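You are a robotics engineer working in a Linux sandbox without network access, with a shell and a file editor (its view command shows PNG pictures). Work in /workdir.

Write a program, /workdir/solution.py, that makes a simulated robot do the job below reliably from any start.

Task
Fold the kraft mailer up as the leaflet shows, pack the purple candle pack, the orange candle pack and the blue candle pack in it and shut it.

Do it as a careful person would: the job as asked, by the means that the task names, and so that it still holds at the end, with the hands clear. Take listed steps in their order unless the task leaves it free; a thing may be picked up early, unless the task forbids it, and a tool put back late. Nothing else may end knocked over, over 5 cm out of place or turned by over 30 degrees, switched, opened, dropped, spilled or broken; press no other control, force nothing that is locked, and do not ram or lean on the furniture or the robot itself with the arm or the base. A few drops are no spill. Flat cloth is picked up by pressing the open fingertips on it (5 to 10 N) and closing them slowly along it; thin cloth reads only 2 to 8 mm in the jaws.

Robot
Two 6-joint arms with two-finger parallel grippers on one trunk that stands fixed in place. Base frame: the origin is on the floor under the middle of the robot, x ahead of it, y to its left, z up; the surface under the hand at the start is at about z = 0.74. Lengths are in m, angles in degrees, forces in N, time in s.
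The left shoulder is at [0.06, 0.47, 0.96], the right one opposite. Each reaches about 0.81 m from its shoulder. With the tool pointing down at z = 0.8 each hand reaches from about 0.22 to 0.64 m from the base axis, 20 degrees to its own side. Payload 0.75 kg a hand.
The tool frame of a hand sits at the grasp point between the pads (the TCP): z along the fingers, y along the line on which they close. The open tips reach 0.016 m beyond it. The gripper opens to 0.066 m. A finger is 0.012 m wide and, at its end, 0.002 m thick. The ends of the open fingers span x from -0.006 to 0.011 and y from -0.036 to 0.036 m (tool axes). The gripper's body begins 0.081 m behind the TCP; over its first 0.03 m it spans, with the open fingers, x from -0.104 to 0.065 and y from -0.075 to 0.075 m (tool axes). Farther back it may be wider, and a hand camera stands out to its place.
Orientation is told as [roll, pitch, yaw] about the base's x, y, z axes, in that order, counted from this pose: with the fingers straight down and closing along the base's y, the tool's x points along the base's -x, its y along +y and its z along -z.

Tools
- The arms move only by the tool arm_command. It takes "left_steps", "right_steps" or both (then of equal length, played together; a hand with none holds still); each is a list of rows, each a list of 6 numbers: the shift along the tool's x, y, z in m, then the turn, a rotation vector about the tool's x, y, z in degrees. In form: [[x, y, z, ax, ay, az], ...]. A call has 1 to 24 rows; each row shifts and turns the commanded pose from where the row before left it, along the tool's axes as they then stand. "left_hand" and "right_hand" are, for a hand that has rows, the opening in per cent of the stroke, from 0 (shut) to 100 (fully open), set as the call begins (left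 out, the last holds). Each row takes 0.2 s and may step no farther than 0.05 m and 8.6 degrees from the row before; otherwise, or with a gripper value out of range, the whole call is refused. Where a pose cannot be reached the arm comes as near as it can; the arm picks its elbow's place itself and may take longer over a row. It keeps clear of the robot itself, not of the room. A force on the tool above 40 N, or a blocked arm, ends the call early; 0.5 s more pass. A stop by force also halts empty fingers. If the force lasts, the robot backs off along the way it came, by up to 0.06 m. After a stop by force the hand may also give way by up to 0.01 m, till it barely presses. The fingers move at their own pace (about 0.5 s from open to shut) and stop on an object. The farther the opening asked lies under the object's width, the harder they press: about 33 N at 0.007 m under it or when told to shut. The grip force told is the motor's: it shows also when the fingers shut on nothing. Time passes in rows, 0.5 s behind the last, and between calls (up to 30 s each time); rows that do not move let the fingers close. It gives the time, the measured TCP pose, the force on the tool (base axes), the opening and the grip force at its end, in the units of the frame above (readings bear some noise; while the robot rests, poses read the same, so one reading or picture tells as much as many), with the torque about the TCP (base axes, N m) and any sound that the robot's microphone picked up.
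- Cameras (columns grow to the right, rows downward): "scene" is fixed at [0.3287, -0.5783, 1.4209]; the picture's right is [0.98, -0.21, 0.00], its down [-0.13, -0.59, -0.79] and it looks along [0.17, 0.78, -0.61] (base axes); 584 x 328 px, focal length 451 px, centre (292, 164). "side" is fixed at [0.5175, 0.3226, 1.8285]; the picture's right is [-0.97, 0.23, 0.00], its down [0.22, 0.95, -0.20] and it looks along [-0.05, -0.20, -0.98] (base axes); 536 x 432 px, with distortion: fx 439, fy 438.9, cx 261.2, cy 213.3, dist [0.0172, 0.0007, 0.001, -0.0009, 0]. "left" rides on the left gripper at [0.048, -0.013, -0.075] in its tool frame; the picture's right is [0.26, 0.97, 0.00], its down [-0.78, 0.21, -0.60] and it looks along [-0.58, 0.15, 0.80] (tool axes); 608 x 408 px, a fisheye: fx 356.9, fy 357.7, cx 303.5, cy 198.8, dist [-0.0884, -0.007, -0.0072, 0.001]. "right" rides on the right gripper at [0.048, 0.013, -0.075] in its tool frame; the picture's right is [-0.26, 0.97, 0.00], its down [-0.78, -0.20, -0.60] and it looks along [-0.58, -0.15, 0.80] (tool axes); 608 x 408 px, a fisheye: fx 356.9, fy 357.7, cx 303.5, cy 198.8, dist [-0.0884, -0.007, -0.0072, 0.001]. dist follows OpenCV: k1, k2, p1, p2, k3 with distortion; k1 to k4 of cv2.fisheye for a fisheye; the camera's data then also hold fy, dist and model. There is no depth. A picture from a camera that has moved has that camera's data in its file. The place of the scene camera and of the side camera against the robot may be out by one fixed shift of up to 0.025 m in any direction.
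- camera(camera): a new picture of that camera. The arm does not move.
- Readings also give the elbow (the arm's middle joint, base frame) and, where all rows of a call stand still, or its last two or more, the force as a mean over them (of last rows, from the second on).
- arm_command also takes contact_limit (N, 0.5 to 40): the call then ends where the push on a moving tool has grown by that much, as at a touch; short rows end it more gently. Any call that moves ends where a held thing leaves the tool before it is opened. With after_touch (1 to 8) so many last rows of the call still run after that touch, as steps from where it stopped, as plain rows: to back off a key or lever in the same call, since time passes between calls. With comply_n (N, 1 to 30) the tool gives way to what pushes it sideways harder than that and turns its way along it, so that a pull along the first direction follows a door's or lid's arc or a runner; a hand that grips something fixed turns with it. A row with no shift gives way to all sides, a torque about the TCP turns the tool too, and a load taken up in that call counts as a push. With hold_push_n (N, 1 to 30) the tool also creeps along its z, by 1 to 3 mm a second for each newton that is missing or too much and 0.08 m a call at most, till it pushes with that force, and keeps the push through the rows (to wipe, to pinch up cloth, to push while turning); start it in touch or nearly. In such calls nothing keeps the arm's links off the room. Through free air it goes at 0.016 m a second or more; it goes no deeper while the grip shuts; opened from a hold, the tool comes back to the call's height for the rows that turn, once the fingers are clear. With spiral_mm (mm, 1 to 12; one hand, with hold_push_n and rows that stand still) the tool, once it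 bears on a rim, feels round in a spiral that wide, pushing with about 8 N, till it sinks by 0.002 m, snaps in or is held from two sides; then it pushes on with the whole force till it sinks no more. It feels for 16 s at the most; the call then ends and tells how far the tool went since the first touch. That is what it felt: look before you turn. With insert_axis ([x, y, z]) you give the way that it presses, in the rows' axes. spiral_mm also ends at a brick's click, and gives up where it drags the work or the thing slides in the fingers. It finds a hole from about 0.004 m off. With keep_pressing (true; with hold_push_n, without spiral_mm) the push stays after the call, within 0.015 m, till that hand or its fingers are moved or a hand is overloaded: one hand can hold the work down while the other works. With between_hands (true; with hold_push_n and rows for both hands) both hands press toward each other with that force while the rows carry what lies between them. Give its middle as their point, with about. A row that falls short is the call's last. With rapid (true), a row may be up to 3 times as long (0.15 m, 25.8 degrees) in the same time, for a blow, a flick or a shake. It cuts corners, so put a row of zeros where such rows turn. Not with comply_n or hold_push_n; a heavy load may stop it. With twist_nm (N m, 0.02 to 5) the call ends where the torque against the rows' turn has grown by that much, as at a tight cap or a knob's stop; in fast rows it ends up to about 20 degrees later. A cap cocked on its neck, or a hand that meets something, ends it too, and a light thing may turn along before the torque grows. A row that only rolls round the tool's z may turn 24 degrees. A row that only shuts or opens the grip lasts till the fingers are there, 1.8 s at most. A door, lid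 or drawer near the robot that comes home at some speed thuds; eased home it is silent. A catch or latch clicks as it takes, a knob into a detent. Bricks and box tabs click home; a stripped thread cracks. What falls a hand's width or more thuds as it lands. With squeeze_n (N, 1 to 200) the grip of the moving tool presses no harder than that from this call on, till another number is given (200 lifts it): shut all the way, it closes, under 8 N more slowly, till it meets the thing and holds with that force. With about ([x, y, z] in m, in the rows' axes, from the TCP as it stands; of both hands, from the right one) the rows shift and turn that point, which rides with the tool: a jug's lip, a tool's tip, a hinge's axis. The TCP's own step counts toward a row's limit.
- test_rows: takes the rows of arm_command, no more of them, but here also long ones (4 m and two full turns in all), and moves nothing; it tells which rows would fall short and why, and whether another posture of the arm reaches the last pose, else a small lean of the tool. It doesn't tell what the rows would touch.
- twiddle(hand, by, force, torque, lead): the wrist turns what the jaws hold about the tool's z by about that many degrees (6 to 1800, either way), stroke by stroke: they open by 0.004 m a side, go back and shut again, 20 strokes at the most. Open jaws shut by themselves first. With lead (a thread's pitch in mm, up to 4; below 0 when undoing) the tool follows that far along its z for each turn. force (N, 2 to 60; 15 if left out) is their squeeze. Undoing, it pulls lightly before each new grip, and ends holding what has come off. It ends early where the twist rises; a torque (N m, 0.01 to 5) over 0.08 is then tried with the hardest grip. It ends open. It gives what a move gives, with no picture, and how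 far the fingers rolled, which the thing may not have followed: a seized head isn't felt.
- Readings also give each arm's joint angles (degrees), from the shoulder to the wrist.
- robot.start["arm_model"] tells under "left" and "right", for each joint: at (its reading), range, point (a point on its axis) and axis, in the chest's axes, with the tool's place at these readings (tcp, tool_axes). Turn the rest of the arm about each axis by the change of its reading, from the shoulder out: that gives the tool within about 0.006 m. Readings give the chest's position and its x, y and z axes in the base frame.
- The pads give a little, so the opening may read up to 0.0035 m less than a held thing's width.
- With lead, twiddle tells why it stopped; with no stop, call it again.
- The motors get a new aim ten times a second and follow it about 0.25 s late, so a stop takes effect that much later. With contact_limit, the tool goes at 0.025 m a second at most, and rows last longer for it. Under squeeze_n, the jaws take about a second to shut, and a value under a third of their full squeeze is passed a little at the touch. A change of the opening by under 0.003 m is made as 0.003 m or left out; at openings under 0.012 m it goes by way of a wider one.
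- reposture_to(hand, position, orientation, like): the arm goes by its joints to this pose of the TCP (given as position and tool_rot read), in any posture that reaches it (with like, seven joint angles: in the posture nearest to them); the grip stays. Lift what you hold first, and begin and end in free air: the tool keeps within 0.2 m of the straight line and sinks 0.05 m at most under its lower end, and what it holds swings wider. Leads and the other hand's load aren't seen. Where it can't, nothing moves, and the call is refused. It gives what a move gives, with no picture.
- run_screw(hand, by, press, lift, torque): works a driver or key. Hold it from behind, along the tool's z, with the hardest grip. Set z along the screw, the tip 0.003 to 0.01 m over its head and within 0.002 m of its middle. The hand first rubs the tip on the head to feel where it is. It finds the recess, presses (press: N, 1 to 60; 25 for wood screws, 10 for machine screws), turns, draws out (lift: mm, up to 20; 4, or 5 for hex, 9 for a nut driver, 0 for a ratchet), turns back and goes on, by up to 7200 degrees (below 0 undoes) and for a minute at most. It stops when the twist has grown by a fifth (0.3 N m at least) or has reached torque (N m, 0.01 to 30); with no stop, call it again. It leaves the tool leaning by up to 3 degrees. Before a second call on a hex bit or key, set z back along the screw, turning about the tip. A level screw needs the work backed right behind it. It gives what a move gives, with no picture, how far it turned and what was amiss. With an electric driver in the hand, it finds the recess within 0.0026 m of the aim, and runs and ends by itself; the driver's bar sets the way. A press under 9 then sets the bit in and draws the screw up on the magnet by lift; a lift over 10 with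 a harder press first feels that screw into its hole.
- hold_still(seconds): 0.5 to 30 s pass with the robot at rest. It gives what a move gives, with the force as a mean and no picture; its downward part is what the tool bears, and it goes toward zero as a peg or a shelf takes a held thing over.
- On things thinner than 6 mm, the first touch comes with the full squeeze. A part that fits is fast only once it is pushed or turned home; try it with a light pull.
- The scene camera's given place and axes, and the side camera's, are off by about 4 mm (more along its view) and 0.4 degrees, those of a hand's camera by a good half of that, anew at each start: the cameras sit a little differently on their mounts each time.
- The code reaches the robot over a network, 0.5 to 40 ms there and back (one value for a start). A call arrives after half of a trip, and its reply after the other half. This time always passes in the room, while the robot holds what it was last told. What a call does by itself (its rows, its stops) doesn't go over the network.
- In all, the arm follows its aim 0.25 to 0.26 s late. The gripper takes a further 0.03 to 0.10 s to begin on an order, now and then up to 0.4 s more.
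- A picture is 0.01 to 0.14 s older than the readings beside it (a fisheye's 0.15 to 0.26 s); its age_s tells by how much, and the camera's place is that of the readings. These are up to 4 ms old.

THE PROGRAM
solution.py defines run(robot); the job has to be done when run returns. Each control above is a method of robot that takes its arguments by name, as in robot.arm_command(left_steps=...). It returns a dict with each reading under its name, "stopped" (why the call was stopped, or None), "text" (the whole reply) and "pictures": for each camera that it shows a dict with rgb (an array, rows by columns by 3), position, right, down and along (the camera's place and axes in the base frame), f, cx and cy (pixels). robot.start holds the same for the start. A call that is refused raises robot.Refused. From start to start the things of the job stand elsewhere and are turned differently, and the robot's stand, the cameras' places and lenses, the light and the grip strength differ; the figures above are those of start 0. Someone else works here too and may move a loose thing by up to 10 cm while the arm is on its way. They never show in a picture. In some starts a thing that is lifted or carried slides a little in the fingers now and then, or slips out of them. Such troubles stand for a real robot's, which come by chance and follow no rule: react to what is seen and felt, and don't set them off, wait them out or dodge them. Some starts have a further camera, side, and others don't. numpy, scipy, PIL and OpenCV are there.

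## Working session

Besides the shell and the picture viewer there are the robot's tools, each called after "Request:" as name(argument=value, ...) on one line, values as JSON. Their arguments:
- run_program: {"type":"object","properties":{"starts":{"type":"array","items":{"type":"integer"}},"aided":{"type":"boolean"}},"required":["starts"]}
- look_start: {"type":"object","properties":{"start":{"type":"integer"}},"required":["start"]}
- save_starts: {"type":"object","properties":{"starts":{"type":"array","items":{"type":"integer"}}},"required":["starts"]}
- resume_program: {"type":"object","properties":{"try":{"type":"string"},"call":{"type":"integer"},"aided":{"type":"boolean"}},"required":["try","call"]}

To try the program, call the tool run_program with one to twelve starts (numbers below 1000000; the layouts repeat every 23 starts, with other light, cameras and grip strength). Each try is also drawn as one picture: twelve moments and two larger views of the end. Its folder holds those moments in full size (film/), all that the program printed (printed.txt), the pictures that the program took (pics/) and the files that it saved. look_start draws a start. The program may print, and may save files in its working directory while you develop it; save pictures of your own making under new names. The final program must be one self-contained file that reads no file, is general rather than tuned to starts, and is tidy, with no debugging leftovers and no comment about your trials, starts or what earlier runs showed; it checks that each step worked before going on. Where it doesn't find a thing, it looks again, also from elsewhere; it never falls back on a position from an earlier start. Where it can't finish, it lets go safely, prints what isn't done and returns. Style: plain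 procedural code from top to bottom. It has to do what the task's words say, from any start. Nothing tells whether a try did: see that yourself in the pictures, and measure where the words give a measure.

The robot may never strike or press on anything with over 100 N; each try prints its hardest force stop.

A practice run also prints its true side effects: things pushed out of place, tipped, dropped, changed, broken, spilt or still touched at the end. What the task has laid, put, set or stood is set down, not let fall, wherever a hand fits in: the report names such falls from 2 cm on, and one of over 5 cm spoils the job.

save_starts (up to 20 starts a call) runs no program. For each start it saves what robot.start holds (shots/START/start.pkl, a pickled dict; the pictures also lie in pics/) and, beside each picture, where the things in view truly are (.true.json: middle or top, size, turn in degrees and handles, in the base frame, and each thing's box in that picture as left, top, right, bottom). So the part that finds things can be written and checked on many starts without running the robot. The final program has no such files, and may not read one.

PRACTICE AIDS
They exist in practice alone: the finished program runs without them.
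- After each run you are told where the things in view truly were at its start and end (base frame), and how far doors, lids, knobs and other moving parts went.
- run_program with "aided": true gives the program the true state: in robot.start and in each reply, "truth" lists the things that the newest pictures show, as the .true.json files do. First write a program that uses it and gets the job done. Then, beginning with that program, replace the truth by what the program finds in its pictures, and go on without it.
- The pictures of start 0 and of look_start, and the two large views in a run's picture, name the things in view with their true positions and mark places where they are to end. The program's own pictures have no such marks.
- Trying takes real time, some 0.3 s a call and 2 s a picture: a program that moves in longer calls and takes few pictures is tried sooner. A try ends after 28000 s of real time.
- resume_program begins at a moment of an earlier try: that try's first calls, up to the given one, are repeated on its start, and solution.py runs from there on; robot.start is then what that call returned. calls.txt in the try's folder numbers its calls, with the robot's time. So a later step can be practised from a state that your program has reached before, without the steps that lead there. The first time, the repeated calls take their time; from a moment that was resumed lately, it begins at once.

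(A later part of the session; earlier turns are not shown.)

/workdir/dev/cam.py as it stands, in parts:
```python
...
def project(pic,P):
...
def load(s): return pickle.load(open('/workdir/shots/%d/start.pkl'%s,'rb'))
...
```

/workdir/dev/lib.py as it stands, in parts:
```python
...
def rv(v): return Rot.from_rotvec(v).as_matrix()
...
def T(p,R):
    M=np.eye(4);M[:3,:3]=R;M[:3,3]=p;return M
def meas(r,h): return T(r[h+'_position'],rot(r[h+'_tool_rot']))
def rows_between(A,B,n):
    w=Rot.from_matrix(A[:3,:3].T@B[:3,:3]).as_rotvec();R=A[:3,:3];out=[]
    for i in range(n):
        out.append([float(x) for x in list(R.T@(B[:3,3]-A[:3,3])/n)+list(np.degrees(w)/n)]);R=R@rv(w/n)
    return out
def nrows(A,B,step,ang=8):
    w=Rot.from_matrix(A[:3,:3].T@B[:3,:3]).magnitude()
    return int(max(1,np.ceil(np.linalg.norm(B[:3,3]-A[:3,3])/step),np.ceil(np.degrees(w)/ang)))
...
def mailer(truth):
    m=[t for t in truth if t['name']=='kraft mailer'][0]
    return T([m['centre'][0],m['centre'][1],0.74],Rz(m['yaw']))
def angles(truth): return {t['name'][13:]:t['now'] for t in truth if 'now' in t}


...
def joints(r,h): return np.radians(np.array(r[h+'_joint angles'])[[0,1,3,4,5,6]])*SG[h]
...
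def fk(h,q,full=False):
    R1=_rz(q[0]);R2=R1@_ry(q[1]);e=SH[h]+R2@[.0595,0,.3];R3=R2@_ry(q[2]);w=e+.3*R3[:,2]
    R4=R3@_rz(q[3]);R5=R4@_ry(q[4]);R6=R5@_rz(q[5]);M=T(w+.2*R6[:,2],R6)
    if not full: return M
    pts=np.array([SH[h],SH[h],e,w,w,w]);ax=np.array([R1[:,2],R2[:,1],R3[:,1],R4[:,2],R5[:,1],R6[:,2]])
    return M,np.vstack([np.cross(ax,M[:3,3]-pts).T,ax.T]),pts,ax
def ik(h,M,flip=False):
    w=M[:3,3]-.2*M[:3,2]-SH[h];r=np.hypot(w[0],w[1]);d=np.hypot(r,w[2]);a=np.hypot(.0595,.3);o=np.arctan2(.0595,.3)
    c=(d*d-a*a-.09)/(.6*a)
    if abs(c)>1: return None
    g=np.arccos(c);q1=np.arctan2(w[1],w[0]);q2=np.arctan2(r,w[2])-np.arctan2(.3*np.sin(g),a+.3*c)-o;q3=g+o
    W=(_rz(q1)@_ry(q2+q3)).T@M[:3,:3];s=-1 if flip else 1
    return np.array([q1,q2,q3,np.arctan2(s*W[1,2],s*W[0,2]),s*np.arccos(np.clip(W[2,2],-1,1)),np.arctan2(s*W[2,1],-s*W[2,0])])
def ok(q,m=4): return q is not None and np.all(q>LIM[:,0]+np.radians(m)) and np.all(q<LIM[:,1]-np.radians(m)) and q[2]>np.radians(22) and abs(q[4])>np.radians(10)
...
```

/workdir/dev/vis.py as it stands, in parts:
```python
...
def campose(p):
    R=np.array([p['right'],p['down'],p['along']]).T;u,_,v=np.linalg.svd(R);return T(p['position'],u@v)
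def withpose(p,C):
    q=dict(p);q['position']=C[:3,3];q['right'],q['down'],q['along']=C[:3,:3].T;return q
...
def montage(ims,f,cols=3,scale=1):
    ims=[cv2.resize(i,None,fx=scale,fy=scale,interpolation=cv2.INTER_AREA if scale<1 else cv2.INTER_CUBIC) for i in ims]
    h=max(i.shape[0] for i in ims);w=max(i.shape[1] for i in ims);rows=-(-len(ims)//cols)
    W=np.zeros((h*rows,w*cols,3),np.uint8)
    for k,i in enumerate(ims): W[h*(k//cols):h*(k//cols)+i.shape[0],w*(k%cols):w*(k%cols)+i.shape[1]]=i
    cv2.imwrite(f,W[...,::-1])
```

```bash
cd /workdir/dev; cat > t6.py <<'E'
from vis import *
def feats(h,q):
    M,J,pts,ax=fk(h,q,True)
    g=np.array([0,0,-1.])
    # horizontal lever features
    return M,J,pts,ax
rows=[]
for st in (3,22,12):
    D=pickle.load(open('/workdir/runs/005_start%d/log.pkl'%st,'rb'))
    for h in('left','right'):
        prev=None;E=[];S=[];Q=[];F=[]
        for l in D['log'][2:]:
            if l['cam']!=h: continue
            qc=ik(h,l['cmd'][h]);q=joints(l['read'],h)
            if prev is not None: E.append(np.degrees(q-qc));S.append(np.degrees(qc-prev));Q.append(q)
            prev=qc
        E,S,Q=map(np.array,(E,S,Q));o=[]
        for j in range(6):
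            k=np.abs(S[:,j])>5
            G=[]
            for q in Q:
                M,J,pts,ax=fk(h,q,True)
                ms=[(0.8,pts[1]*.3+pts[2]*.7,2),(.7,(pts[2]+pts[3])/2,4),(.3,pts[3]+.04*M[:3,2],5),(.6,pts[3]+.11*M[:3,2]-.015*M[:3,0],6)]
                G.append(sum(np.cross(p-pts[j],[0,0,-9.81*m])@ax[j] for m,p,kk in ms if j<kk))
            G=np.array(G)
            A=np.c_[np.ones(len(E)),np.sign(S[:,j]),G][k];x=np.linalg.lstsq(A,E[k,j],rcond=1e-4)[0]
            o.append('%5.2f %5.2f %5.2f (%.2f)'%(*x,np.std(A@x-E[k,j])))
            if st==3 and h=='right' and j in(1,2): print(j,np.c_[S[:,j],G,E[:,j]][np.argsort(G)].round(2).tolist())
        print(st,h,' | '.join(o))
E
python3 t6.py
```

```text
3 left -0.00 -0.25  0.00 (0.15) | -0.52 -0.76  0.06 (0.25) | -0.88 -0.49  0.38 (0.42) | -0.58  0.11 -0.21 (0.41) | -0.21 -0.26  0.55 (0.31) |  0.42 -0.43 -7.90 (0.30)
1 [[-30.09, 6.4, 0.93], [-5.06, 7.09, 0.87], [-7.27, 7.43, 1.21], [-25.69, 7.58, 1.21], [-1.72, 7.82, 1.07], [-20.94, 8.09, 1.15], [-8.61, 8.09, 1.46], [7.22, 8.4, -0.03], [7.64, 8.44, 0.01], [-17.54, 8.51, 1.74], [18.86, 8.72, -0.19], [-4.8, 8.78, 1.45], [28.82, 8.91, 0.01], [-6.58, 9.08, 1.82], [6.65, 9.09, 0.12], [2.51, 9.17, -0.19], [-4.34, 9.2, 1.84], [-2.13, 9.28, 1.65], [21.47, 9.29, 0.14], [24.15, 9.29, 0.02], [13.31, 9.43, 0.1], [0.38, 9.48, 0.39], [10.63, 9.6, 0.08]]
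2 [[46.49, 3.24, -0.06], [-15.97, 3.26, 0.49], [16.1, 3.43, 0.28], [11.59, 3.46, -0.15], [37.62, 3.46, -0.16], [-49.5, 3.46, 0.64], [17.29, 3.47, -0.41], [-32.1, 3.47, 0.56], [-28.69, 3.51, 0.48], [1.19, 3.55, -0.4], [2.61, 3.58, -0.03], [-5.92, 3.59, 0.5], [-24.18, 3.62, 1.03], [14.55, 3.67, -0.42], [-8.97, 3.68, -0.81], [-7.95, 3.7, 0.33], [-24.52, 3.72, 0.22], [5.61, 3.76, 0.28], [-26.94, 3.76, 0.12], [20.28, 3.83, -0.78], [-19.09, 3.84, 1.22], [32.14, 3.86, -0.21], [4.66, 3.87, -0.32]]
3 right -0.02 -0.16  0.00 (0.14) | -2.04 -0.83  0.32 (0.13) |  1.53 -0.31 -0.39 (0.42) | -0.95 -0.11  0.05 (0.29) |  0.02  0.04  0.65 (0.21) |  0.17 -0.26  2.44 (0.24)
22 left  0.08 -0.22  0.00 (0.12) | -1.55 -0.75  0.19 (0.18) | -1.30 -0.28  0.43 (0.28) | -0.40 -0.02  0.20 (0.33) | -0.07 -0.05  1.42 (0.20) |  0.34 -0.30 -4.34 (0.28)
22 right -0.00 -0.12  0.00 (0.12) | -1.71 -0.84  0.29 (0.23) |  1.13 -0.29 -0.27 (0.45) | -0.55  0.03  0.09 (0.20) | -0.02  0.01  0.87 (0.27) |  0.05 -0.35 -0.32 (0.25)
12 left -0.11 -0.21  0.00 (0.14) | -1.44 -0.70  0.23 (0.15) | -0.22 -0.23 -0.04 (0.29) | -0.23 -0.13 -0.42 (0.34) |  0.31 -0.04  0.24 (0.18) |  0.14 -0.33 -2.71 (0.27)
12 right  0.08 -0.18  0.00 (0.14) | -2.79 -0.85  0.38 (0.17) |  2.54 -0.31 -0.72 (0.32) | -0.37 -0.07  0.03 (0.31) |  0.07  0.04  0.90 (0.26) |  0.14 -0.40  2.28 (0.26)
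```

```bash
cd /workdir; cat >> dev/lib.py <<'E'

def grav(h,q):
    M,J,pts,ax=fk(h,q,True)
    ms=[(0.8,pts[1]*.3+pts[2]*.7,2),(.7,(pts[2]+pts[3])/2,4),(.3,pts[3]+.04*M[:3,2],5),(.6,pts[3]+.11*M[:3,2]-.015*M[:3,0],6)]
    return np.array([sum(np.cross(p-pts[j],[0,0,-9.81*m])@ax[j] for m,p,k in ms if j<k) for j in range(6)])
def band(h,q):
    """lead of the command over the joint at which it starts to move down / up"""
    g=grav(h,q)
    sag=np.array([0,.27*g[1]-1.7,.1,-.45,.8*g[4],.15]);f=np.array([.18,.08*g[1]+.12,.32,.05,.05,.32])
    return np.radians(-sag-f),np.radians(-sag+f)
OFF={3:{'left':[-0.5,-0.1,0.1,0.2,-1.4,0.3],'right':[0.6,0.3,-0.2,-2.2,0.9,-1.1]},22:{'left':[-1.3,.8,-.5,4.5,.6,.7],'right':[1.4,.1,-.3,-2.2,-1.7,.3]},12:{'left':[-.2,-.2,.2,-1.3,-2.3,-2],'right':[-1.1,-.1,-.1,3.2,-.1,2.1]}}
HANDS=('left','right')
class Rob:
    def __init__(s,robot,off,M=None):
        s.r=robot;s.last=robot.start;s.off={h:np.radians(off[h]) for h in HANDS};s.log=[];s.M=M;s.out=open('out.txt','w')
        s.cmd={h:meas(robot.start,h) for h in HANDS};s.des={h:s.q(h) for h in HANDS};s.lead={h:np.zeros(6) for h in HANDS};s.n=0
    def p(s,*a): print(*a,file=s.out,flush=True)
    def q(s,h): return ik(h,meas(s.last,h),s.last[h+'_joint angles'][5]<0)+s.off[h]
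    def pose(s,h): return fk(h,s.q(h))
    def send(s,Q,**kw):
        """Q: hand -> list of true joint vectors, one per row"""
        rows={}
        for h,qs in Q.items():
            rows[h]=[]
            for q in qs:
                lo,hi=band(h,q);s.lead[h]=np.clip(s.lead[h]+4*(q-s.des[h]),lo,hi);s.des[h]=q
                B=fk(h,q-s.off[h]+s.lead[h]);rows[h]+=rows_between(s.cmd[h],B,1);s.cmd[h]=B
        N=len(next(iter(rows.values())))
        for k in range(0,N,24):
            r=s.r.arm_command(**{h+'_steps':rows[h][k:k+24] for h in rows},**kw);s.last=r;s.n+=1
            extra=[l for l in r['text'].split('\n') if not l.startswith(('left','right','chest','clock','truth'))]
            if extra or r['stopped']: s.p('   !!',r['stopped'],extra)
            if r['stopped']:
                for h in rows: s.cmd[h]=meas(r,h);s.des[h]=s.q(h);s.lead[h]*=0
                break
        return r
    def move(s,step=.025,ang=6,joint=False,**kw):
        tg={h:kw.pop(h) for h in HANDS if h in kw}
        tg={h:(v if isinstance(v,list) else [v]) for h,v in tg.items()}
        Q={h:[] for h in tg};cur={h:s.des[h] for h in tg}
        for i in range(len(next(iter(tg.values())))):
            A={h:fk(h,cur[h]) for h in tg};qb={h:ik(h,tg[h][i]) for h in tg}
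            for h in tg:
                if not ok(qb[h],2): s.p('NOT OK',h,None if qb[h] is None else np.degrees(qb[h]).round());raise RuntimeError('reach')
            n=max(max(nrows(A[h],tg[h][i],step,ang),int(np.ceil(np.degrees(np.abs(qb[h]-cur[h]).max())/10))) for h in tg)
            while True:
                q={}
                for h in tg:
                    B=tg[h][i];w=Rot.from_matrix(A[h][:3,:3].T@B[:3,:3]).as_rotvec()
                    q[h]=[cur[h]+(qb[h]-cur[h])*t if joint else ik(h,T(A[h][:3,3]+(B[:3,3]-A[h][:3,3])*t,A[h][:3,:3]@rv(w*t))) for t in np.arange(1,n+1)/n]
                if all(nrows(fk(h,a),fk(h,b),step*1.01,ang*1.01)==1 for h in tg for a,b in zip([cur[h]]+q[h],q[h])): break
                n+=1
            for h in tg: Q[h]+=q[h];cur[h]=qb[h]
        return s.send(Q,**kw)
    def settle(s,*hs,n=3,tol=.001):
        for i in range(n):
            rows={}
            for h in hs:
                e=s.des[h]-s.q(h)
                if np.linalg.norm(fk(h,s.des[h])[:3,3]-s.pose(h)[:3,3])<tol: continue
                lo,hi=band(h,s.des[h]);d=s.lead[h]+e;mid=(lo+hi)/2;w=(hi-lo)/2*.8
                s.lead[h]=np.where(np.abs(e)<np.radians(.05),s.lead[h],np.where(e>0,np.maximum(d,mid+w),np.minimum(d,mid-w)))
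                B=fk(h,s.des[h]-s.off[h]+s.lead[h]);rows[h+'_steps']=rows_between(s.cmd[h],B,2);s.cmd[h]=B
            if not rows: break
            s.last=s.r.arm_command(**rows);s.n+=1
    def grip(s,**kw):
        k={}
        for h in HANDS:
            if h in kw: k[h+'_steps']=[[0]*6]*3;k[h+'_hand']=kw.pop(h)
        s.last=s.r.arm_command(**k,**kw);s.n+=1
    def say(s,tag,*hs,tip=(0,0,.016)):
        for h in hs:
            Mi=np.linalg.inv(s.M);a=(Mi@s.pose(h)@np.r_[tip,1])[:3]*1000;d=(Mi@fk(h,s.des[h])@np.r_[tip,1])[:3]*1000
            s.p('#%d'%s.n,tag,h[0],'at',a.round(1),'err',(a-d).round(1),'F',(Mi[:3,:3]@s.last[h+'_contact_force']).round(1),'gap',s.last[h+'_finger_gap'],'q',np.degrees(s.q(h)).round().astype(int))
    def snap(s,cam,tag=''):
        r=s.r.camera(camera=cam);s.n+=1
        s.log.append(dict(tag=tag,cam=cam,pic=r['pictures'][cam],truth=r.get('truth'),read={k:v for k,v in s.last.items() if k not in('pictures','truth')},pose={h:s.pose(h) for h in HANDS}))
        if r.get('truth'):
            m=[t for t in r['truth'] if t['name']=='kraft mailer']
            s.p('#%d'%s.n,tag,cam,m and (m[0]['centre'],m[0]['yaw'],m[0]['tilt']),{''.join(w[0] for w in k.split()):round(v) for k,v in angles(r['truth']).items() if abs(v)>.5})
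            if m: s.Mnow=mailer(r['truth'])
        return r
    def save(s): pickle.dump(dict(log=s.log),open('log.pkl','wb'))
def tool(M,tip,z,y,off=(0,0,.016)):
    """pose with tool point off at tip (mm, mailer frame), tool z along z and closing along y"""
    z=np.array(z,float);z/=np.linalg.norm(z);y=np.array(y,float);y-=z*(y@z);y/=np.linalg.norm(y);R=np.c_[np.cross(y,z),y,z]
    return M@T(np.array(tip)/1000-R@off,R)
def lean(tilt,az): return np.array([np.sin(np.radians(tilt))*np.cos(np.radians(az)),np.sin(np.radians(tilt))*np.sin(np.radians(az)),-np.cos(np.radians(tilt))])
E
cat > solution.py <<'E'
import sys; sys.path.insert(0,'/workdir/dev')
from lib import *
def run(robot):
    M=mailer(robot.start['truth']);b=Rob(robot,OFF[3],M)
    try: go(b,M)
    finally: b.save()
def go(b,M):
    I=np.eye(4)
    # finger shape
    b.move(left=tool(I,(360,130,900),lean(30,-90),(1,0,0)),right=tool(I,(360,-70,900),lean(0,0),(0,1,0)),joint=True,right_hand=0)
    b.settle('left','right');b.say('s','left','right');b.snap('left')
    b.move(right=tool(I,(360,-70,900),lean(0,0),(1,0,0)),joint=True);b.settle('right');b.say('s','right');b.snap('left')
    b.grip(right=100);b.snap('left')
    # pin
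    b.move(left=tool(M,(-40,20,40),lean(25,-30),(0,1,0)),left_hand=0,joint=True);b.say('a','left');b.settle('left');b.say('a','left')
    for z in (10,4,0,-5,-10,-15,-20):
        b.move(left=tool(M,(-40,20,z),lean(25,-30),(0,1,0)));b.say('pin','left')
    f=(0,-.033,.016)
    P=lambda x,y,z,t=25:tool(M,(x,y,z),lean(t,90),(0,1,0),f)
    b.move(right=P(50,-130,40),joint=True);b.say('a','right',tip=f);b.settle('right');b.say('a','right',tip=f)
    for z in (10,5,2,0,-2):
        b.move(right=P(50,-130,z));b.say('down','right',tip=f)
    b.snap('right')
    for y in (-122,-118,-115):
        b.move(right=P(50,y,-1));b.say('in','right',tip=f)
    b.snap('right')
    for a in (5,10,20,30,45,60,75,90):
        r=61 if a<25 else 50
        b.move(right=P(50,-54-r*np.cos(np.radians(a)),r*np.sin(np.radians(a))),step=.005);b.say('up%d'%a,'right',tip=f);b.snap('right')
    b.snap('side')
    b.move(right=P(50,-125,60));b.snap('right','free')
    b.last=b.r.hold_still(seconds=10);b.snap('right','later')
    b.say('pin','left')
E
```

```text
(no output)
```

Request:
run_program(starts=[3], aided=true)

```text
start 3: the program ran to its end; ended at 56 s after 56 calls; force stops 1, the hardest at 40 N; side effects: mailer is still touched; picture: runs/006_start3/film.png
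truly, at the start (base frame, m): kraft mailer middle [0.362, 0.038, 0.741], turned -51.0 degrees; candle pack middle [0.321, -0.263, 0.787], turned -179.0 degrees; kraft mailer inside top [0.365, 0.041, 0.743], turned -51.0 degrees; candle pack middle [0.322, -0.327, 0.787], turned -179.0 degrees; candle pack middle [0.324, -0.391, 0.787], turned -179.0 degrees; kraft mailer front wall middle [0.295, -0.016, 0.741], turned to 0.0 degrees (shut 90.0, open 0.0); order rack middle [0.322, -0.327, 0.756], turned -179.0 degrees; kraft mailer left front ear middle [0.218, 0.08, 0.741], turned to -0.0 degrees (shut 90.0, open 0.0); kraft mailer right front ear middle [0.374, -0.112, 0.741], turned to -0.0 degrees (shut 90.0, open 0.0); kraft mailer left outer wall middle [0.277, 0.144, 0.741], turned to -0.0 degrees (shut 90.0, open 0.0); red t-shirt middle [0.67, -0.457, 0.767], its own corners (two of the hem, then the upper outer ends) [[0.644, -0.534, 0.745], [0.567, -0.38, 0.745], [0.695, -0.393, 0.745], [0.683, -0.478, 0.745]], the middle of its top edge [0.697, -0.39, 0.746], 19% lying open; kraft mailer right outer wall middle [0.448, -0.067, 0.741], turned to -0.0 degrees (shut 90.0, open 0.0); kraft mailer back wall middle [0.43, 0.093, 0.741], turned to -0.0 degrees (shut 90.0, open 0.0); kraft mailer left wall top middle [0.254, 0.171, 0.741], turned to -0.0 degrees (shut 90.0, open 0.0); plastic tray middle [0.65, -0.47, 0.758], turned -90.0 degrees; kraft mailer left back ear middle [0.35, 0.188, 0.741], turned to 0.0 degrees (shut 90.0, open 0.0)
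truly, at the end (base frame, m): kraft mailer middle [0.373, 0.025, 0.741], turned -50.0 degrees; candle pack middle [0.321, -0.263, 0.787], turned -179.0 degrees; kraft mailer inside top [0.376, 0.027, 0.743], turned -50.0 degrees; candle pack middle [0.322, -0.327, 0.787], turned -179.0 degrees; candle pack middle [0.324, -0.391, 0.787], turned -179.0 degrees; kraft mailer back wall middle [0.44, 0.081, 0.741], turned to -0.0 degrees (shut 90.0, open 0.0); kraft mailer left outer wall middle [0.286, 0.129, 0.742], turned to 0.0 degrees (shut 90.0, open 0.0); kraft mailer front wall middle [0.307, -0.031, 0.741], turned to -0.0 degrees (shut 90.0, open 0.0); kraft mailer left back ear middle [0.359, 0.174, 0.742], turned to 0.0 degrees (shut 90.0, open 0.0); kraft mailer left wall top middle [0.263, 0.156, 0.742], turned to -0.0 degrees (shut 90.0, open 0.0); kraft mailer right front ear middle [0.388, -0.125, 0.742], turned to 0.0 degrees (shut 90.0, open 0.0); kraft mailer left front ear middle [0.229, 0.065, 0.742], turned to 0.0 degrees (shut 90.0, open 0.0); kraft mailer lid middle [0.505, 0.135, 0.741], turned to 0.0 degrees (shut 90.0, open 0.0); kraft mailer left inner wall middle [0.24, 0.183, 0.742], turned to -0.0 degrees (shut 90.0, open 0.0); kraft mailer left lid wing middle [0.43, 0.224, 0.742], turned to 0.0 degrees (shut 90.0, open 0.0); kraft mailer right outer wall middle [0.461, -0.079, 0.742], turned to 0.0 degrees (shut 90.0, open 0.0)
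truly, parts that move: kraft mailer front wall turns from 90 (shut) to 0 (open) degrees: 0 at the start, 0 to 0 on the way, -0 at the end; kraft mailer left front ear turns from 90 (shut) to 0 (open) degrees: -0 at the start, -0 to -0 on the way, 0 at the end; kraft mailer right front ear turns from 90 (shut) to 0 (open) degrees: -0 at the start, -0 to -0 on the way, 0 at the end; kraft mailer left outer wall turns from 90 (shut) to 0 (open) degrees: -0 at the start, -0 to -0 on the way, 0 at the end; kraft mailer right outer wall turns from 90 (shut) to 0 (open) degrees: -0 at the start, -0 to 0.1 on the way, 0 at the end; kraft mailer back wall turns from 90 (shut) to 0 (open) degrees: -0 at the start, -0 to -0 on the way, -0 at the end; kraft mailer left wall top turns from 90 (shut) to 0 (open) degrees: -0 at the start, -0 to -0 on the way, -0 at the end; kraft mailer left back ear turns from 90 (shut) to 0 (open) degrees: 0 at the start, 0 to 0 on the way, 0 at the end
```

```bash
cd /workdir; cat runs/$(ls runs | tail -1)/out.txt
```

```text
#3 s l at [-72.5  56.1 160.1] err [ 0.2 -0.2  0.1] F [ 5.4  1.1 -3.4] gap 0.066 q [-38  12 109 -35  45  74]
#3 s r at [ 82.7 -70.5 160.1] err [ 0.  -1.   0.1] F [-0.4 -0.7 -5. ] gap 0.0 q [53 32 71  0 77 53]
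#4  left ([0.362, 0.038, 0.741], -51.0, 0) {}
#8 s r at [ 84.3 -71.4 157.3] err [ 1.6 -1.9 -2.7] F [ 2.3 -7.3 -1.6] gap 0.0 q [ 53  32  72   0  77 143]
#9  left ([0.362, 0.038, 0.741], -51.0, 0) {}
#11  left ([0.362, 0.038, 0.741], -51.0, 0) {}
#12 a l at [-41.4  19.4  41.1] err [-1.4 -0.6  1.1] F [-8.4 -0.2  3.4] gap 0.0 q [-47  29 107 -32  26  33]
#15 a l at [-40.5  18.1  40.6] err [-0.5 -1.9  0.6] F [ 8.9  0.9 -4.2] gap 0.0 q [-47  29 107 -33  26  34]
#16 pin l at [-40.5  18.3  12.4] err [-0.5 -1.7  2.4] F [-3.4  0.3  4. ] gap 0.0 q [-47  33 107 -38  23  40]
#17 pin l at [-39.8  17.3   7.5] err [ 0.2 -2.7  3.5] F [-6.8 -0.6  6.5] gap 0.0 q [-47  34 107 -40  22  42]
#18 pin l at [-37.1  17.3   7.2] err [ 2.9 -2.7  7.2] F [-9.6 -0.4 12.9] gap 0.0 q [-47  34 106 -40  22  42]
#19 pin l at [-35.   16.9   6.9] err [ 5.  -3.1 11.9] F [-9.7 -0.  15.2] gap 0.0 q [-47  35 106 -41  22  43]
#20 pin l at [-32.3  16.8   7. ] err [ 7.7 -3.2 17. ] F [-12.5  -0.5  20. ] gap 0.0 q [-47  35 106 -42  22  44]
#21 pin l at [-28.8  17.1   7.2] err [11.2 -2.9 22.2] F [-17.4   1.7  29.3] gap 0.0 q [-47  35 106 -43  21  45]
#22 pin l at [-26.6  17.1   7.3] err [13.4 -2.9 27.3] F [-17.5   0.8  29.4] gap 0.0 q [-47  35 106 -44  21  46]
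#23 a r at [  53.7 -128.9   39.3] err [ 3.7  1.1 -0.7] F [-3.3  7.8 -4.2] gap 0.066 q [ 62  26 109 -26  24 135]
#25 a r at [  50.2 -131.    40. ] err [ 0.2 -1.  -0. ] F [-3.2  7.8 -4.1] gap 0.066 q [ 62  26 110 -25  23 134]
#26 down r at [  52.  -131.1    7.3] err [ 2.  -1.1 -2.7] F [0.5 0.1 3. ] gap 0.066 q [ 62  30 110 -32  20 142]
#27 down r at [  52.2 -131.2    2.1] err [ 2.2 -1.2 -2.9] F [-0.5 -0.4  3.3] gap 0.066 q [ 62  31 110 -33  19 143]
#28 down r at [  52.4 -131.2    1.5] err [ 2.4 -1.2 -0.5] F [ 3.7 -6.9 11.5] gap 0.066 q [ 62  31 110 -33  19 143]
#29 down r at [  52.4 -131.1    1.5] err [ 2.4 -1.1  1.5] F [ 3.2 -9.8 14.9] gap 0.066 q [ 62  31 110 -34  19 144]
#30 down r at [  52.4 -131.1    1.4] err [ 2.4 -1.1  3.4] F [  4.2 -13.6  18. ] gap 0.066 q [ 62  31 110 -34  19 144]
#31  right ([0.371, 0.025, 0.741], -50.0, 0) {}
   !! stopped in row 1 (right hand): the force on the tool passed its limit at 40 N (the readings are from after the stop); the commanded pose is now the measured one ['stops so far: 1, the hardest at 40 N', 'stopped in row 1 (right hand): the force on the tool passed its limit at 40 N (the readings are from after the stop); the commanded pose is now the measured one']
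#32 in r at [  51.3 -128.6    1.9] err [0. 0. 0.] F [-1.6  2.6  0.4] gap 0.066 q [ 62  32 109 -32  20 141]
   !! None ['stops so far: 1, the hardest at 40 N']
#33 in r at [  50.7 -128.9    1.6] err [  0.7 -10.9   2.6] F [  5.3 -22.6  22.4] gap 0.066 q [ 62  32 109 -30  20 139]
   !! None ['stops so far: 1, the hardest at 40 N']
#34 in r at [  49.9 -126.6    1.6] err [ -0.1 -11.6   2.6] F [  8.2 -25.7  21.8] gap 0.066 q [ 62  32 108 -30  20 139]
#35  right ([0.372, 0.024, 0.742], -50.0, 0) {}
   !! None ['stops so far: 1, the hardest at 40 N']
#36 up5 r at [  49.5 -118.2    5.3] err [-0.5 -3.4 -0. ] F [ 0.1 -1.9 -4.9] gap 0.066 q [ 61  32 107 -28  20 136]
#37  right ([0.373, 0.025, 0.742], -50.0, 0) {}
   !! None ['stops so far: 1, the hardest at 40 N']
#38 up10 r at [  50.  -117.7   10.6] err [ 0.  -3.6  0. ] F [-0.8 -1.4 -4.4] gap 0.066 q [ 61  31 107 -26  21 135]
#39  right ([0.373, 0.025, 0.742], -50.0, 0) {}
   !! None ['stops so far: 1, the hardest at 40 N']
#40 up20 r at [  49.8 -115.5   19.4] err [-0.2 -4.2 -1.5] F [-0.3 -2.5 -5.1] gap 0.066 q [ 61  31 106 -25  22 134]
#41  right ([0.373, 0.025, 0.742], -50.0, 0) {}
   !! None ['stops so far: 1, the hardest at 40 N']
#42 up30 r at [  49.4 -101.6   22.9] err [-0.6 -4.3 -2.1] F [ 2.2 -8.9  2.1] gap 0.066 q [ 61  32 103 -22  24 130]
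#43  right ([0.373, 0.025, 0.742], -50.0, 0) {}
   !! None ['stops so far: 1, the hardest at 40 N']
#44 up45 r at [ 49.2 -94.8  33.3] err [-0.8 -5.4 -2.1] F [ 0.  -2.2 -4.1] gap 0.066 q [ 60  31 101 -19  26 127]
#45  right ([0.373, 0.025, 0.742], -50.0, 0) {}
   !! None ['stops so far: 1, the hardest at 40 N']
#46 up60 r at [ 48.6 -82.7  42.5] err [-1.4 -3.7 -0.8] F [ 2.7 -8.5  2.2] gap 0.066 q [ 60  32  98 -17  29 124]
#47  right ([0.373, 0.025, 0.742], -50.0, 0) {}
   !! None ['stops so far: 1, the hardest at 40 N']
#48 up75 r at [ 49.3 -70.6  47.7] err [-0.7 -3.7 -0.6] F [  3.8 -10.8   2.5] gap 0.066 q [ 59  33  94 -16  31 122]
#49  right ([0.373, 0.025, 0.742], -50.0, 0) {}
   !! None ['stops so far: 1, the hardest at 40 N']
#50 up90 r at [ 48.6 -59.   49. ] err [-1.4 -5.  -1. ] F [  2.7 -10.2   1.8] gap 0.066 q [ 59  34  91 -15  32 121]
#51  right ([0.373, 0.025, 0.742], -50.0, 0) {}
#52  side ([0.373, 0.025, 0.742], -50.0, 0) {}
   !! None ['stops so far: 1, the hardest at 40 N']
#54 free right ([0.373, 0.025, 0.742], -50.0, 0) {}
#55 later right ([0.373, 0.025, 0.741], -50.0, 0) {}
#55 pin l at [-24.5  16.9   7.8] err [15.5 -3.1 27.8] F [1.5 0.6 0.3] gap 0.0 q [-47  35 106 -46  20  47]
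```

```bash
cd /workdir/dev; cat > t7.py <<'E'
from vis import *
L=pickle.load(open('/workdir/runs/006_start3/log.pkl','rb'))['log']
ims=[]
for l,ax in zip(L[:3],(0,1,1)):
    p=l['pic'];C=l['pose']['left']@np.linalg.inv(meas(l['read'],'left'))@campose(p)@T([-.0005,.0003,.0029],np.eye(3))
    q=withpose(p,C);A=l['pose']['right']
    U,V=np.meshgrid(np.arange(-.08,.08,.00025),np.arange(-.11,.03,.00025));P=np.zeros(U.shape+(3,));P[...,ax]=U;P[...,2]=V
    uv=project(q,P@A[:3,:3].T+A[:3,3]).astype(np.float32);im=cv2.remap(p['rgb'],uv[...,0],uv[...,1],cv2.INTER_CUBIC)
    im=(255*(im/255.)**.6).astype(np.uint8)
    im[::40,::2]=(0,0,255);im[::2,::40]=(0,0,255);im[440,:]=(255,0,0);im[:,320]=(255,0,0);ims.append(im)
    print(np.linalg.inv(A)@C[:,3])
montage(ims+[L[3]['pic']['rgb'],L[4]['pic']['rgb']],'/workdir/m1.png')
E
python3 t7.py
```

```text
[ 0.0113  0.2848 -0.0388  1.    ]
[ 0.2863 -0.0106 -0.0439  1.    ]
[ 0.286  -0.0104 -0.0434  1.    ]
```

View /workdir/m1.png

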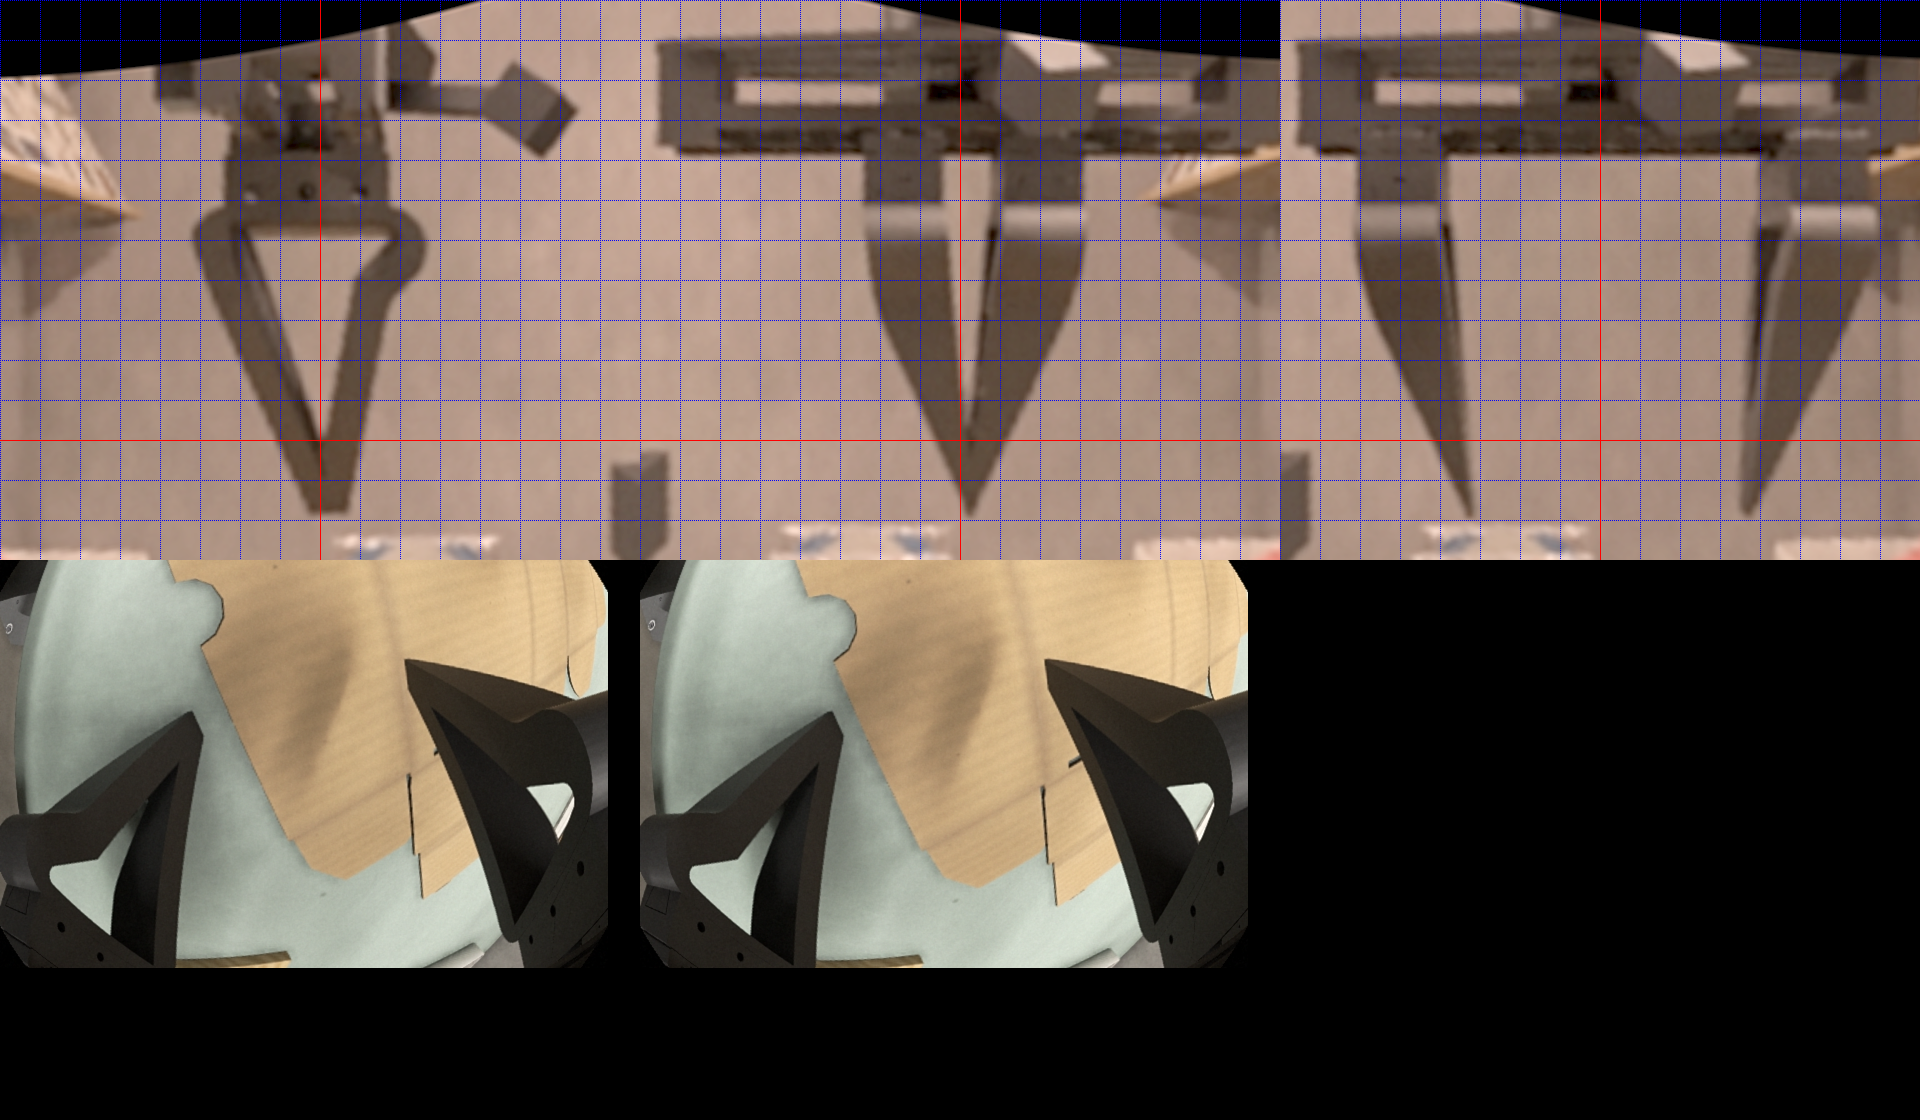

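```bash
cd /workdir/dev; cat > t6.py <<'E'
from vis import *
for st in (3,22,12):
    D=pickle.load(open('/workdir/runs/005_start%d/log.pkl'%st,'rb'))
    for h in('left','right'):
        E=[];Tq=[];G=[]
        for l in D['log'][2:]:
            if l['cam']!=h: continue
            qc=ik(h,l['cmd'][h]);q=ik(h,meas(l['read'],h));M,J,_,_=fk(h,q,True)
            E.append(qc-q);Tq.append(-J.T@np.r_[l['read'][h+'_contact_force'],l['read'][h+'_wrist_torque']]);G.append(grav(h,q))
        E,Tq,G=map(np.array,(E,Tq,G));o=[]
        for j in range(6):
            A=np.c_[Tq[:,j],np.ones(len(E)),G[:,j]];x=np.linalg.lstsq(A,E[:,j],rcond=1e-4)[0]
            o.append('K%5.0f c%5.2f g%5.2f (%.2f) fr%.2f'%(1/x[0],np.degrees(x[1]),np.degrees(x[2]),np.degrees(np.std(A@x-E[:,j])),np.std(Tq[:,j])))
        print(st,h,' | '.join(o))
E
python3 t6.py
```

```text
3 left K 4034 c-0.01 g 0.00 (0.29) fr0.82 | K -105 c-1.41 g 0.13 (0.60) fr0.58 | K  348 c 1.45 g-0.52 (0.46) fr2.75 | K   91 c 0.53 g 0.46 (0.36) fr0.24 | K -608 c 0.14 g-0.03 (0.38) fr2.01 | K   13 c-0.37 g 8.71 (0.30) fr0.09
3 right K  827 c-0.01 g 0.00 (0.23) fr0.84 | K -383 c-1.90 g 0.13 (0.68) fr0.92 | K  527 c-1.51 g 0.40 (0.40) fr2.96 | K   99 c 1.00 g-0.28 (0.28) fr0.22 | K 2319 c-0.04 g-0.38 (0.24) fr2.29 | K   22 c-0.24 g-1.06 (0.25) fr0.11
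22 left K  497 c-0.07 g 0.00 (0.25) fr0.80 | K -268 c-0.81 g 0.09 (0.56) fr0.78 | K  614 c 1.28 g-0.41 (0.28) fr2.83 | K   73 c 0.27 g 0.23 (0.30) fr0.22 | K33288 c 0.01 g-0.84 (0.23) fr2.11 | K   21 c-0.25 g 3.05 (0.27) fr0.11
22 right K-1476 c 0.01 g 0.00 (0.19) fr0.66 | K  287 c-4.13 g 0.42 (0.60) fr0.84 | K  966 c 2.03 g-0.62 (0.48) fr2.31 | K  165 c 0.58 g-0.10 (0.21) fr0.16 | K  868 c 0.02 g-1.62 (0.25) fr1.77 | K   17 c-0.07 g 0.98 (0.24) fr0.09
12 left K  675 c 0.10 g 0.00 (0.23) fr0.56 | K  626 c-0.46 g 0.02 (0.56) fr0.77 | K  607 c 0.34 g 0.03 (0.35) fr2.15 | K-1485 c 0.25 g-0.19 (0.38) fr0.17 | K-11728 c-0.33 g-0.12 (0.18) fr1.58 | K   22 c-0.14 g 4.05 (0.34) fr0.12
12 right K  965 c-0.05 g 0.00 (0.22) fr0.72 | K  750 c-3.48 g 0.33 (0.68) fr1.20 | K  609 c-1.50 g 0.44 (0.31) fr2.72 | K  139 c 0.38 g-0.16 (0.28) fr0.23 | K 2169 c-0.07 g-0.87 (0.25) fr2.11 | K   18 c-0.18 g-3.64 (0.29) fr0.11
```

```bash
cd /workdir; python3 - <<'E'
s=open('dev/lib.py').read()
s=s.replace("if not l.startswith(('left','right','chest','clock','truth'))]\n            if extra or r['stopped']: s.p","if not l.startswith(('left','right','chest','clock','truth','stops so'))]\n            s.calls.append((dict(s.cmd),{k:v for k,v in r.items() if k not in('pictures','truth')}))\n            if extra or r['stopped']: s.p")
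s=s.replace("s.log=[];s.M=M;","s.log=[];s.calls=[];s.M=M;").replace("dict(log=s.log),open","dict(log=s.log,calls=s.calls),open")
s=s.replace("for h in rows: s.cmd[h]=meas(r,h);s.des[h]=s.q(h);s.lead[h]*=0","for h in HANDS: s.cmd[h]=meas(r,h);s.des[h]=s.q(h);s.lead[h]*=0")
open('dev/lib.py','w').write(s)
E
cat > solution.py <<'E'
import sys; sys.path.insert(0,'/workdir/dev')
from lib import *
def run(robot):
    M=np.eye(4);M[2,3]=.74;b=Rob(robot,OFF[3],M)
    try: go(b,M)
    finally: b.save()
def go(b,M):
    for (x,y,t,az) in ((330,380,0,0),(560,420,25,80)):
        P=lambda dx,dy,z:tool(M,(x+dx,y+dy,z),lean(t,az),(0,1,0),(.002,0,.018))
        b.move(left=P(0,0,30),left_hand=0,joint=True);b.settle('left')
        for z in (10,6,4,2,0,-2,-4,-7,-10,-13):
            b.move(left=P(0,0,z));b.say('z','left',tip=(.002,0,.018))
        for dx,dy in ((3,0),(6,0),(0,0),(-3,0),(-6,0),(0,0),(0,5),(0,10),(0,0),(0,-5),(0,-10),(0,0)):
            b.move(left=P(dx,dy,-13));b.say('xy','left',tip=(.002,0,.018))
        for z in (-10,-6,-3,0,3,60):
            b.move(left=P(0,0,z));b.say('z','left',tip=(.002,0,.018))
E
```

```text
(no output)
```

Request:
run_program(starts=[3])

```text
start 3: the program ran to its end; ended at 56 s after 61 calls; force stops 15, the hardest at 60 N; side effects: none; picture: runs/007_start3/film.png
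truly, at the start (base frame, m): kraft mailer middle [0.362, 0.038, 0.741], turned -51.0 degrees; candle pack middle [0.321, -0.263, 0.787], turned -179.0 degrees; kraft mailer inside top [0.365, 0.041, 0.743], turned -51.0 degrees; candle pack middle [0.322, -0.327, 0.787], turned -179.0 degrees; candle pack middle [0.324, -0.391, 0.787], turned -179.0 degrees; kraft mailer front wall middle [0.295, -0.016, 0.741], turned to 0.0 degrees (shut 90.0, open 0.0); order rack middle [0.322, -0.327, 0.756], turned -179.0 degrees; kraft mailer left front ear middle [0.218, 0.08, 0.741], turned to -0.0 degrees (shut 90.0, open 0.0); kraft mailer right front ear middle [0.374, -0.112, 0.741], turned to -0.0 degrees (shut 90.0, open 0.0); kraft mailer left outer wall middle [0.277, 0.144, 0.741], turned to -0.0 degrees (shut 90.0, open 0.0); red t-shirt middle [0.67, -0.457, 0.767], its own corners (two of the hem, then the upper outer ends) [[0.644, -0.534, 0.745], [0.567, -0.38, 0.745], [0.695, -0.393, 0.745], [0.683, -0.478, 0.745]], the middle of its top edge [0.697, -0.39, 0.746], 19% lying open; kraft mailer right outer wall middle [0.448, -0.067, 0.741], turned to -0.0 degrees (shut 90.0, open 0.0); kraft mailer back wall middle [0.43, 0.093, 0.741], turned to -0.0 degrees (shut 90.0, open 0.0); kraft mailer left wall top middle [0.254, 0.171, 0.741], turned to -0.0 degrees (shut 90.0, open 0.0); plastic tray middle [0.65, -0.47, 0.758], turned -90.0 degrees; kraft mailer left back ear middle [0.35, 0.188, 0.741], turned to 0.0 degrees (shut 90.0, open 0.0)
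truly, at the end (base frame, m): kraft mailer middle [0.362, 0.038, 0.741], turned -51.0 degrees; candle pack middle [0.321, -0.263, 0.787], turned -179.0 degrees; kraft mailer inside top [0.365, 0.041, 0.743], turned -51.0 degrees; candle pack middle [0.322, -0.327, 0.787], turned -179.0 degrees; candle pack middle [0.324, -0.391, 0.787], turned -179.0 degrees; kraft mailer tuck flap middle [0.558, 0.198, 0.741], turned to -0.0 degrees (shut 90.0, open 0.0); kraft mailer left lid wing middle [0.422, 0.236, 0.741], turned to 0.0 degrees (shut 90.0, open 0.0); order rack middle [0.322, -0.327, 0.756], turned -179.0 degrees; kraft mailer lid middle [0.495, 0.146, 0.741], turned to -0.0 degrees (shut 90.0, open 0.0); red t-shirt middle [0.67, -0.457, 0.767], its own corners (two of the hem, then the upper outer ends) [[0.644, -0.534, 0.745], [0.567, -0.38, 0.745], [0.695, -0.393, 0.745], [0.683, -0.478, 0.745]], the middle of its top edge [0.697, -0.39, 0.746], 19% lying open; plastic tray middle [0.65, -0.47, 0.758], turned -90.0 degrees; kraft mailer left back ear middle [0.35, 0.188, 0.741], turned to 0.0 degrees (shut 90.0, open 0.0); kraft mailer right inner wall middle [0.493, -0.123, 0.741], turned to 0.0 degrees (shut 90.0, open 0.0); kraft mailer back wall middle [0.43, 0.093, 0.741], turned to -0.0 degrees (shut 90.0, open 0.0); kraft mailer right front ear middle [0.374, -0.112, 0.741], turned to -0.0 degrees (shut 90.0, open 0.0); kraft mailer right lid wing middle [0.569, 0.056, 0.741], turned to 0.0 degrees (shut 90.0, open 0.0)
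truly, parts that move: kraft mailer front wall turns from 90 (shut) to 0 (open) degrees: 0 at the start, 0 to 0 on the way, 0 at the end; kraft mailer left front ear turns from 90 (shut) to 0 (open) degrees: -0 at the start, -0 to -0 on the way, -0 at the end; kraft mailer right front ear turns from 90 (shut) to 0 (open) degrees: -0 at the start, -0 to -0 on the way, -0 at the end; kraft mailer left outer wall turns from 90 (shut) to 0 (open) degrees: -0 at the start, -0 to -0 on the way, -0 at the end; kraft mailer right outer wall turns from 90 (shut) to 0 (open) degrees: -0 at the start, -0 to -0 on the way, -0 at the end; kraft mailer back wall turns from 90 (shut) to 0 (open) degrees: -0 at the start, -0 to -0 on the way, -0 at the end; kraft mailer left wall top turns from 90 (shut) to 0 (open) degrees: -0 at the start, -0 to -0 on the way, -0 at the end; kraft mailer left back ear turns from 90 (shut) to 0 (open) degrees: 0 at the start, 0 to 0 on the way, 0 at the end
```

```bash
cd /workdir; R=runs/$(ls runs | tail -1); cut -c1-85 $R/out.txt | head -28; cat > dev/t8.py <<E
from lib import *
C=pickle.load(open('/workdir/$R/log.pkl','rb'))['calls']
h='left';E=[];Tq=[]
for cmd,r in C:
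    qc=ik(h,cmd[h]);q=ik(h,meas(r,h));M,J,_,_=fk(h,q,True)
    E.append(qc-q);Tq.append(-J.T@np.r_[r[h+'_contact_force'],r[h+'_wrist_torque']])
E=np.array(E);Tq=np.array(Tq)
for sl in (slice(1,29),slice(30,None)):
  for j in range(6):
    A=np.c_[E[sl,j],np.ones(len(E[sl]))];x=np.linalg.lstsq(A,Tq[sl,j],rcond=None)[0];print(j,x.round(2),np.std(A@x-Tq[sl,j]).round(2),np.ptp(Tq[sl,j]).round(2))
E
cd dev; python3 t8.py
```

```text
#3 z l at [328.1 376.5   7.1] err [-1.9 -3.5 -2.9] F [ 0.4 -0.9  4.2] gap 0.0 q [-18 
#4 z l at [328.2 376.5   2.5] err [-1.8 -3.5 -3.5] F [ 1.7 -1.4  3.1] gap 0.0 q [-18 
#5 z l at [327.9 376.5   0.5] err [-2.1 -3.5 -3.5] F [ 1.1 -1.   3.3] gap 0.0 q [-18 
#6 z l at [327.6 376.8  -1.8] err [-2.4 -3.2 -3.8] F [ 0.  -0.7  3. ] gap 0.0 q [-18 
#7 z l at [327.8 376.8  -2.3] err [-2.2 -3.2 -2.3] F [-2.2  0.8 11.7] gap 0.0 q [-18 
#8 z l at [327.9 376.8  -2.3] err [-2.1 -3.2 -0.3] F [-4.8  1.5 17. ] gap 0.0 q [-18 
#9 z l at [327.8 376.8  -2.1] err [-2.2 -3.2  1.9] F [-5.7  3.  25.8] gap 0.0 q [-18 
#10 z l at [327.9 376.8  -2.1] err [-2.1 -3.2  4.9] F [-11.8   4.6  36.9] gap 0.0 q [
   !! stopped in row 1 (left hand): the force on the tool passed its limit at 42 N (t
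#11 z l at [328.2 374.4  -2. ] err [0. 0. 0.] F [ 0.8 -1.4  0.4] gap 0.0 q [-19  19 1
   !! stopped in row 1 (left hand): the force on the tool passed its limit at 52 N (t
#12 z l at [328.6 374.9  -2.1] err [0. 0. 0.] F [ 0.1 -0.5  6.3] gap 0.0 q [-19  19 1
   !! stopped in row 1 (left hand): the force on the tool passed its limit at 57 N (t
#13 xy l at [328.5 374.9  -2.1] err [0. 0. 0.] F [ 0.7 -0.4  6.1] gap 0.0 q [-19  19 
   !! stopped in row 1 (left hand): the force on the tool passed its limit at 51 N (t
#14 xy l at [328.5 374.9  -2.1] err [0. 0. 0.] F [ 0.7 -0.6  2.6] gap 0.0 q [-19  19 
   !! stopped in row 1 (left hand): the force on the tool passed its limit at 50 N (t
#15 xy l at [328.6 374.9  -2.1] err [0. 0. 0.] F [-0.3 -0.4  5.9] gap 0.0 q [-19  19 
   !! stopped in row 1 (left hand): the force on the tool passed its limit at 56 N (t
#16 xy l at [328.4 374.9  -2.1] err [0. 0. 0.] F [-3.2  0.4  2.3] gap 0.0 q [-19  19 
   !! stopped in row 1 (left hand): the force on the tool passed its limit at 47 N (t
#17 xy l at [328.5 374.8  -2.1] err [0. 0. 0.] F [-0.2 -0.9  6.6] gap 0.0003 q [-19  
   !! stopped in row 1 (left hand): the force on the tool passed its limit at 49 N (t
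#18 xy l at [328.5 374.8  -2.1] err [0. 0. 0.] F [ 1.2 -1.1  5.9] gap 0.0003 q [-19  
   !! stopped in row 1 (left hand): the force on the tool passed its limit at 47 N (t
#19 xy l at [328.5 374.9  -2.2] err [0. 0. 0.] F [ 0.7 -1.3  6.4] gap 0.0 q [-19  19 
   !! stopped in row 1 (left hand): the force on the tool passed its limit at 60 N (t
#20 xy l at [328.5 374.9  -2. ] err [0. 0. 0.] F [-2.2 -1.3  8.3] gap 0.0 q [-19  19 
0 [10.46  0.11] 0.47 2.38
1 [18.62  1.2 ] 1.95 9.17
2 [-23.21   0.17] 0.91 3.24
3 [-2.84  0.19] 0.18 0.89
4 [-3.91 -0.44] 0.81 3.29
5 [-0.33  0.04] 0.05 0.22
0 [110.1   -0.29] 0.71 4.62
1 [105.27   2.67] 1.97 9.08
2 [230.05   0.18] 1.02 7.69
3 [39.53 -0.05] 0.3 1.22
4 [84.58 -0.25] 2.16 8.72
5 [12.56 -0.04] 0.05 0.34
```

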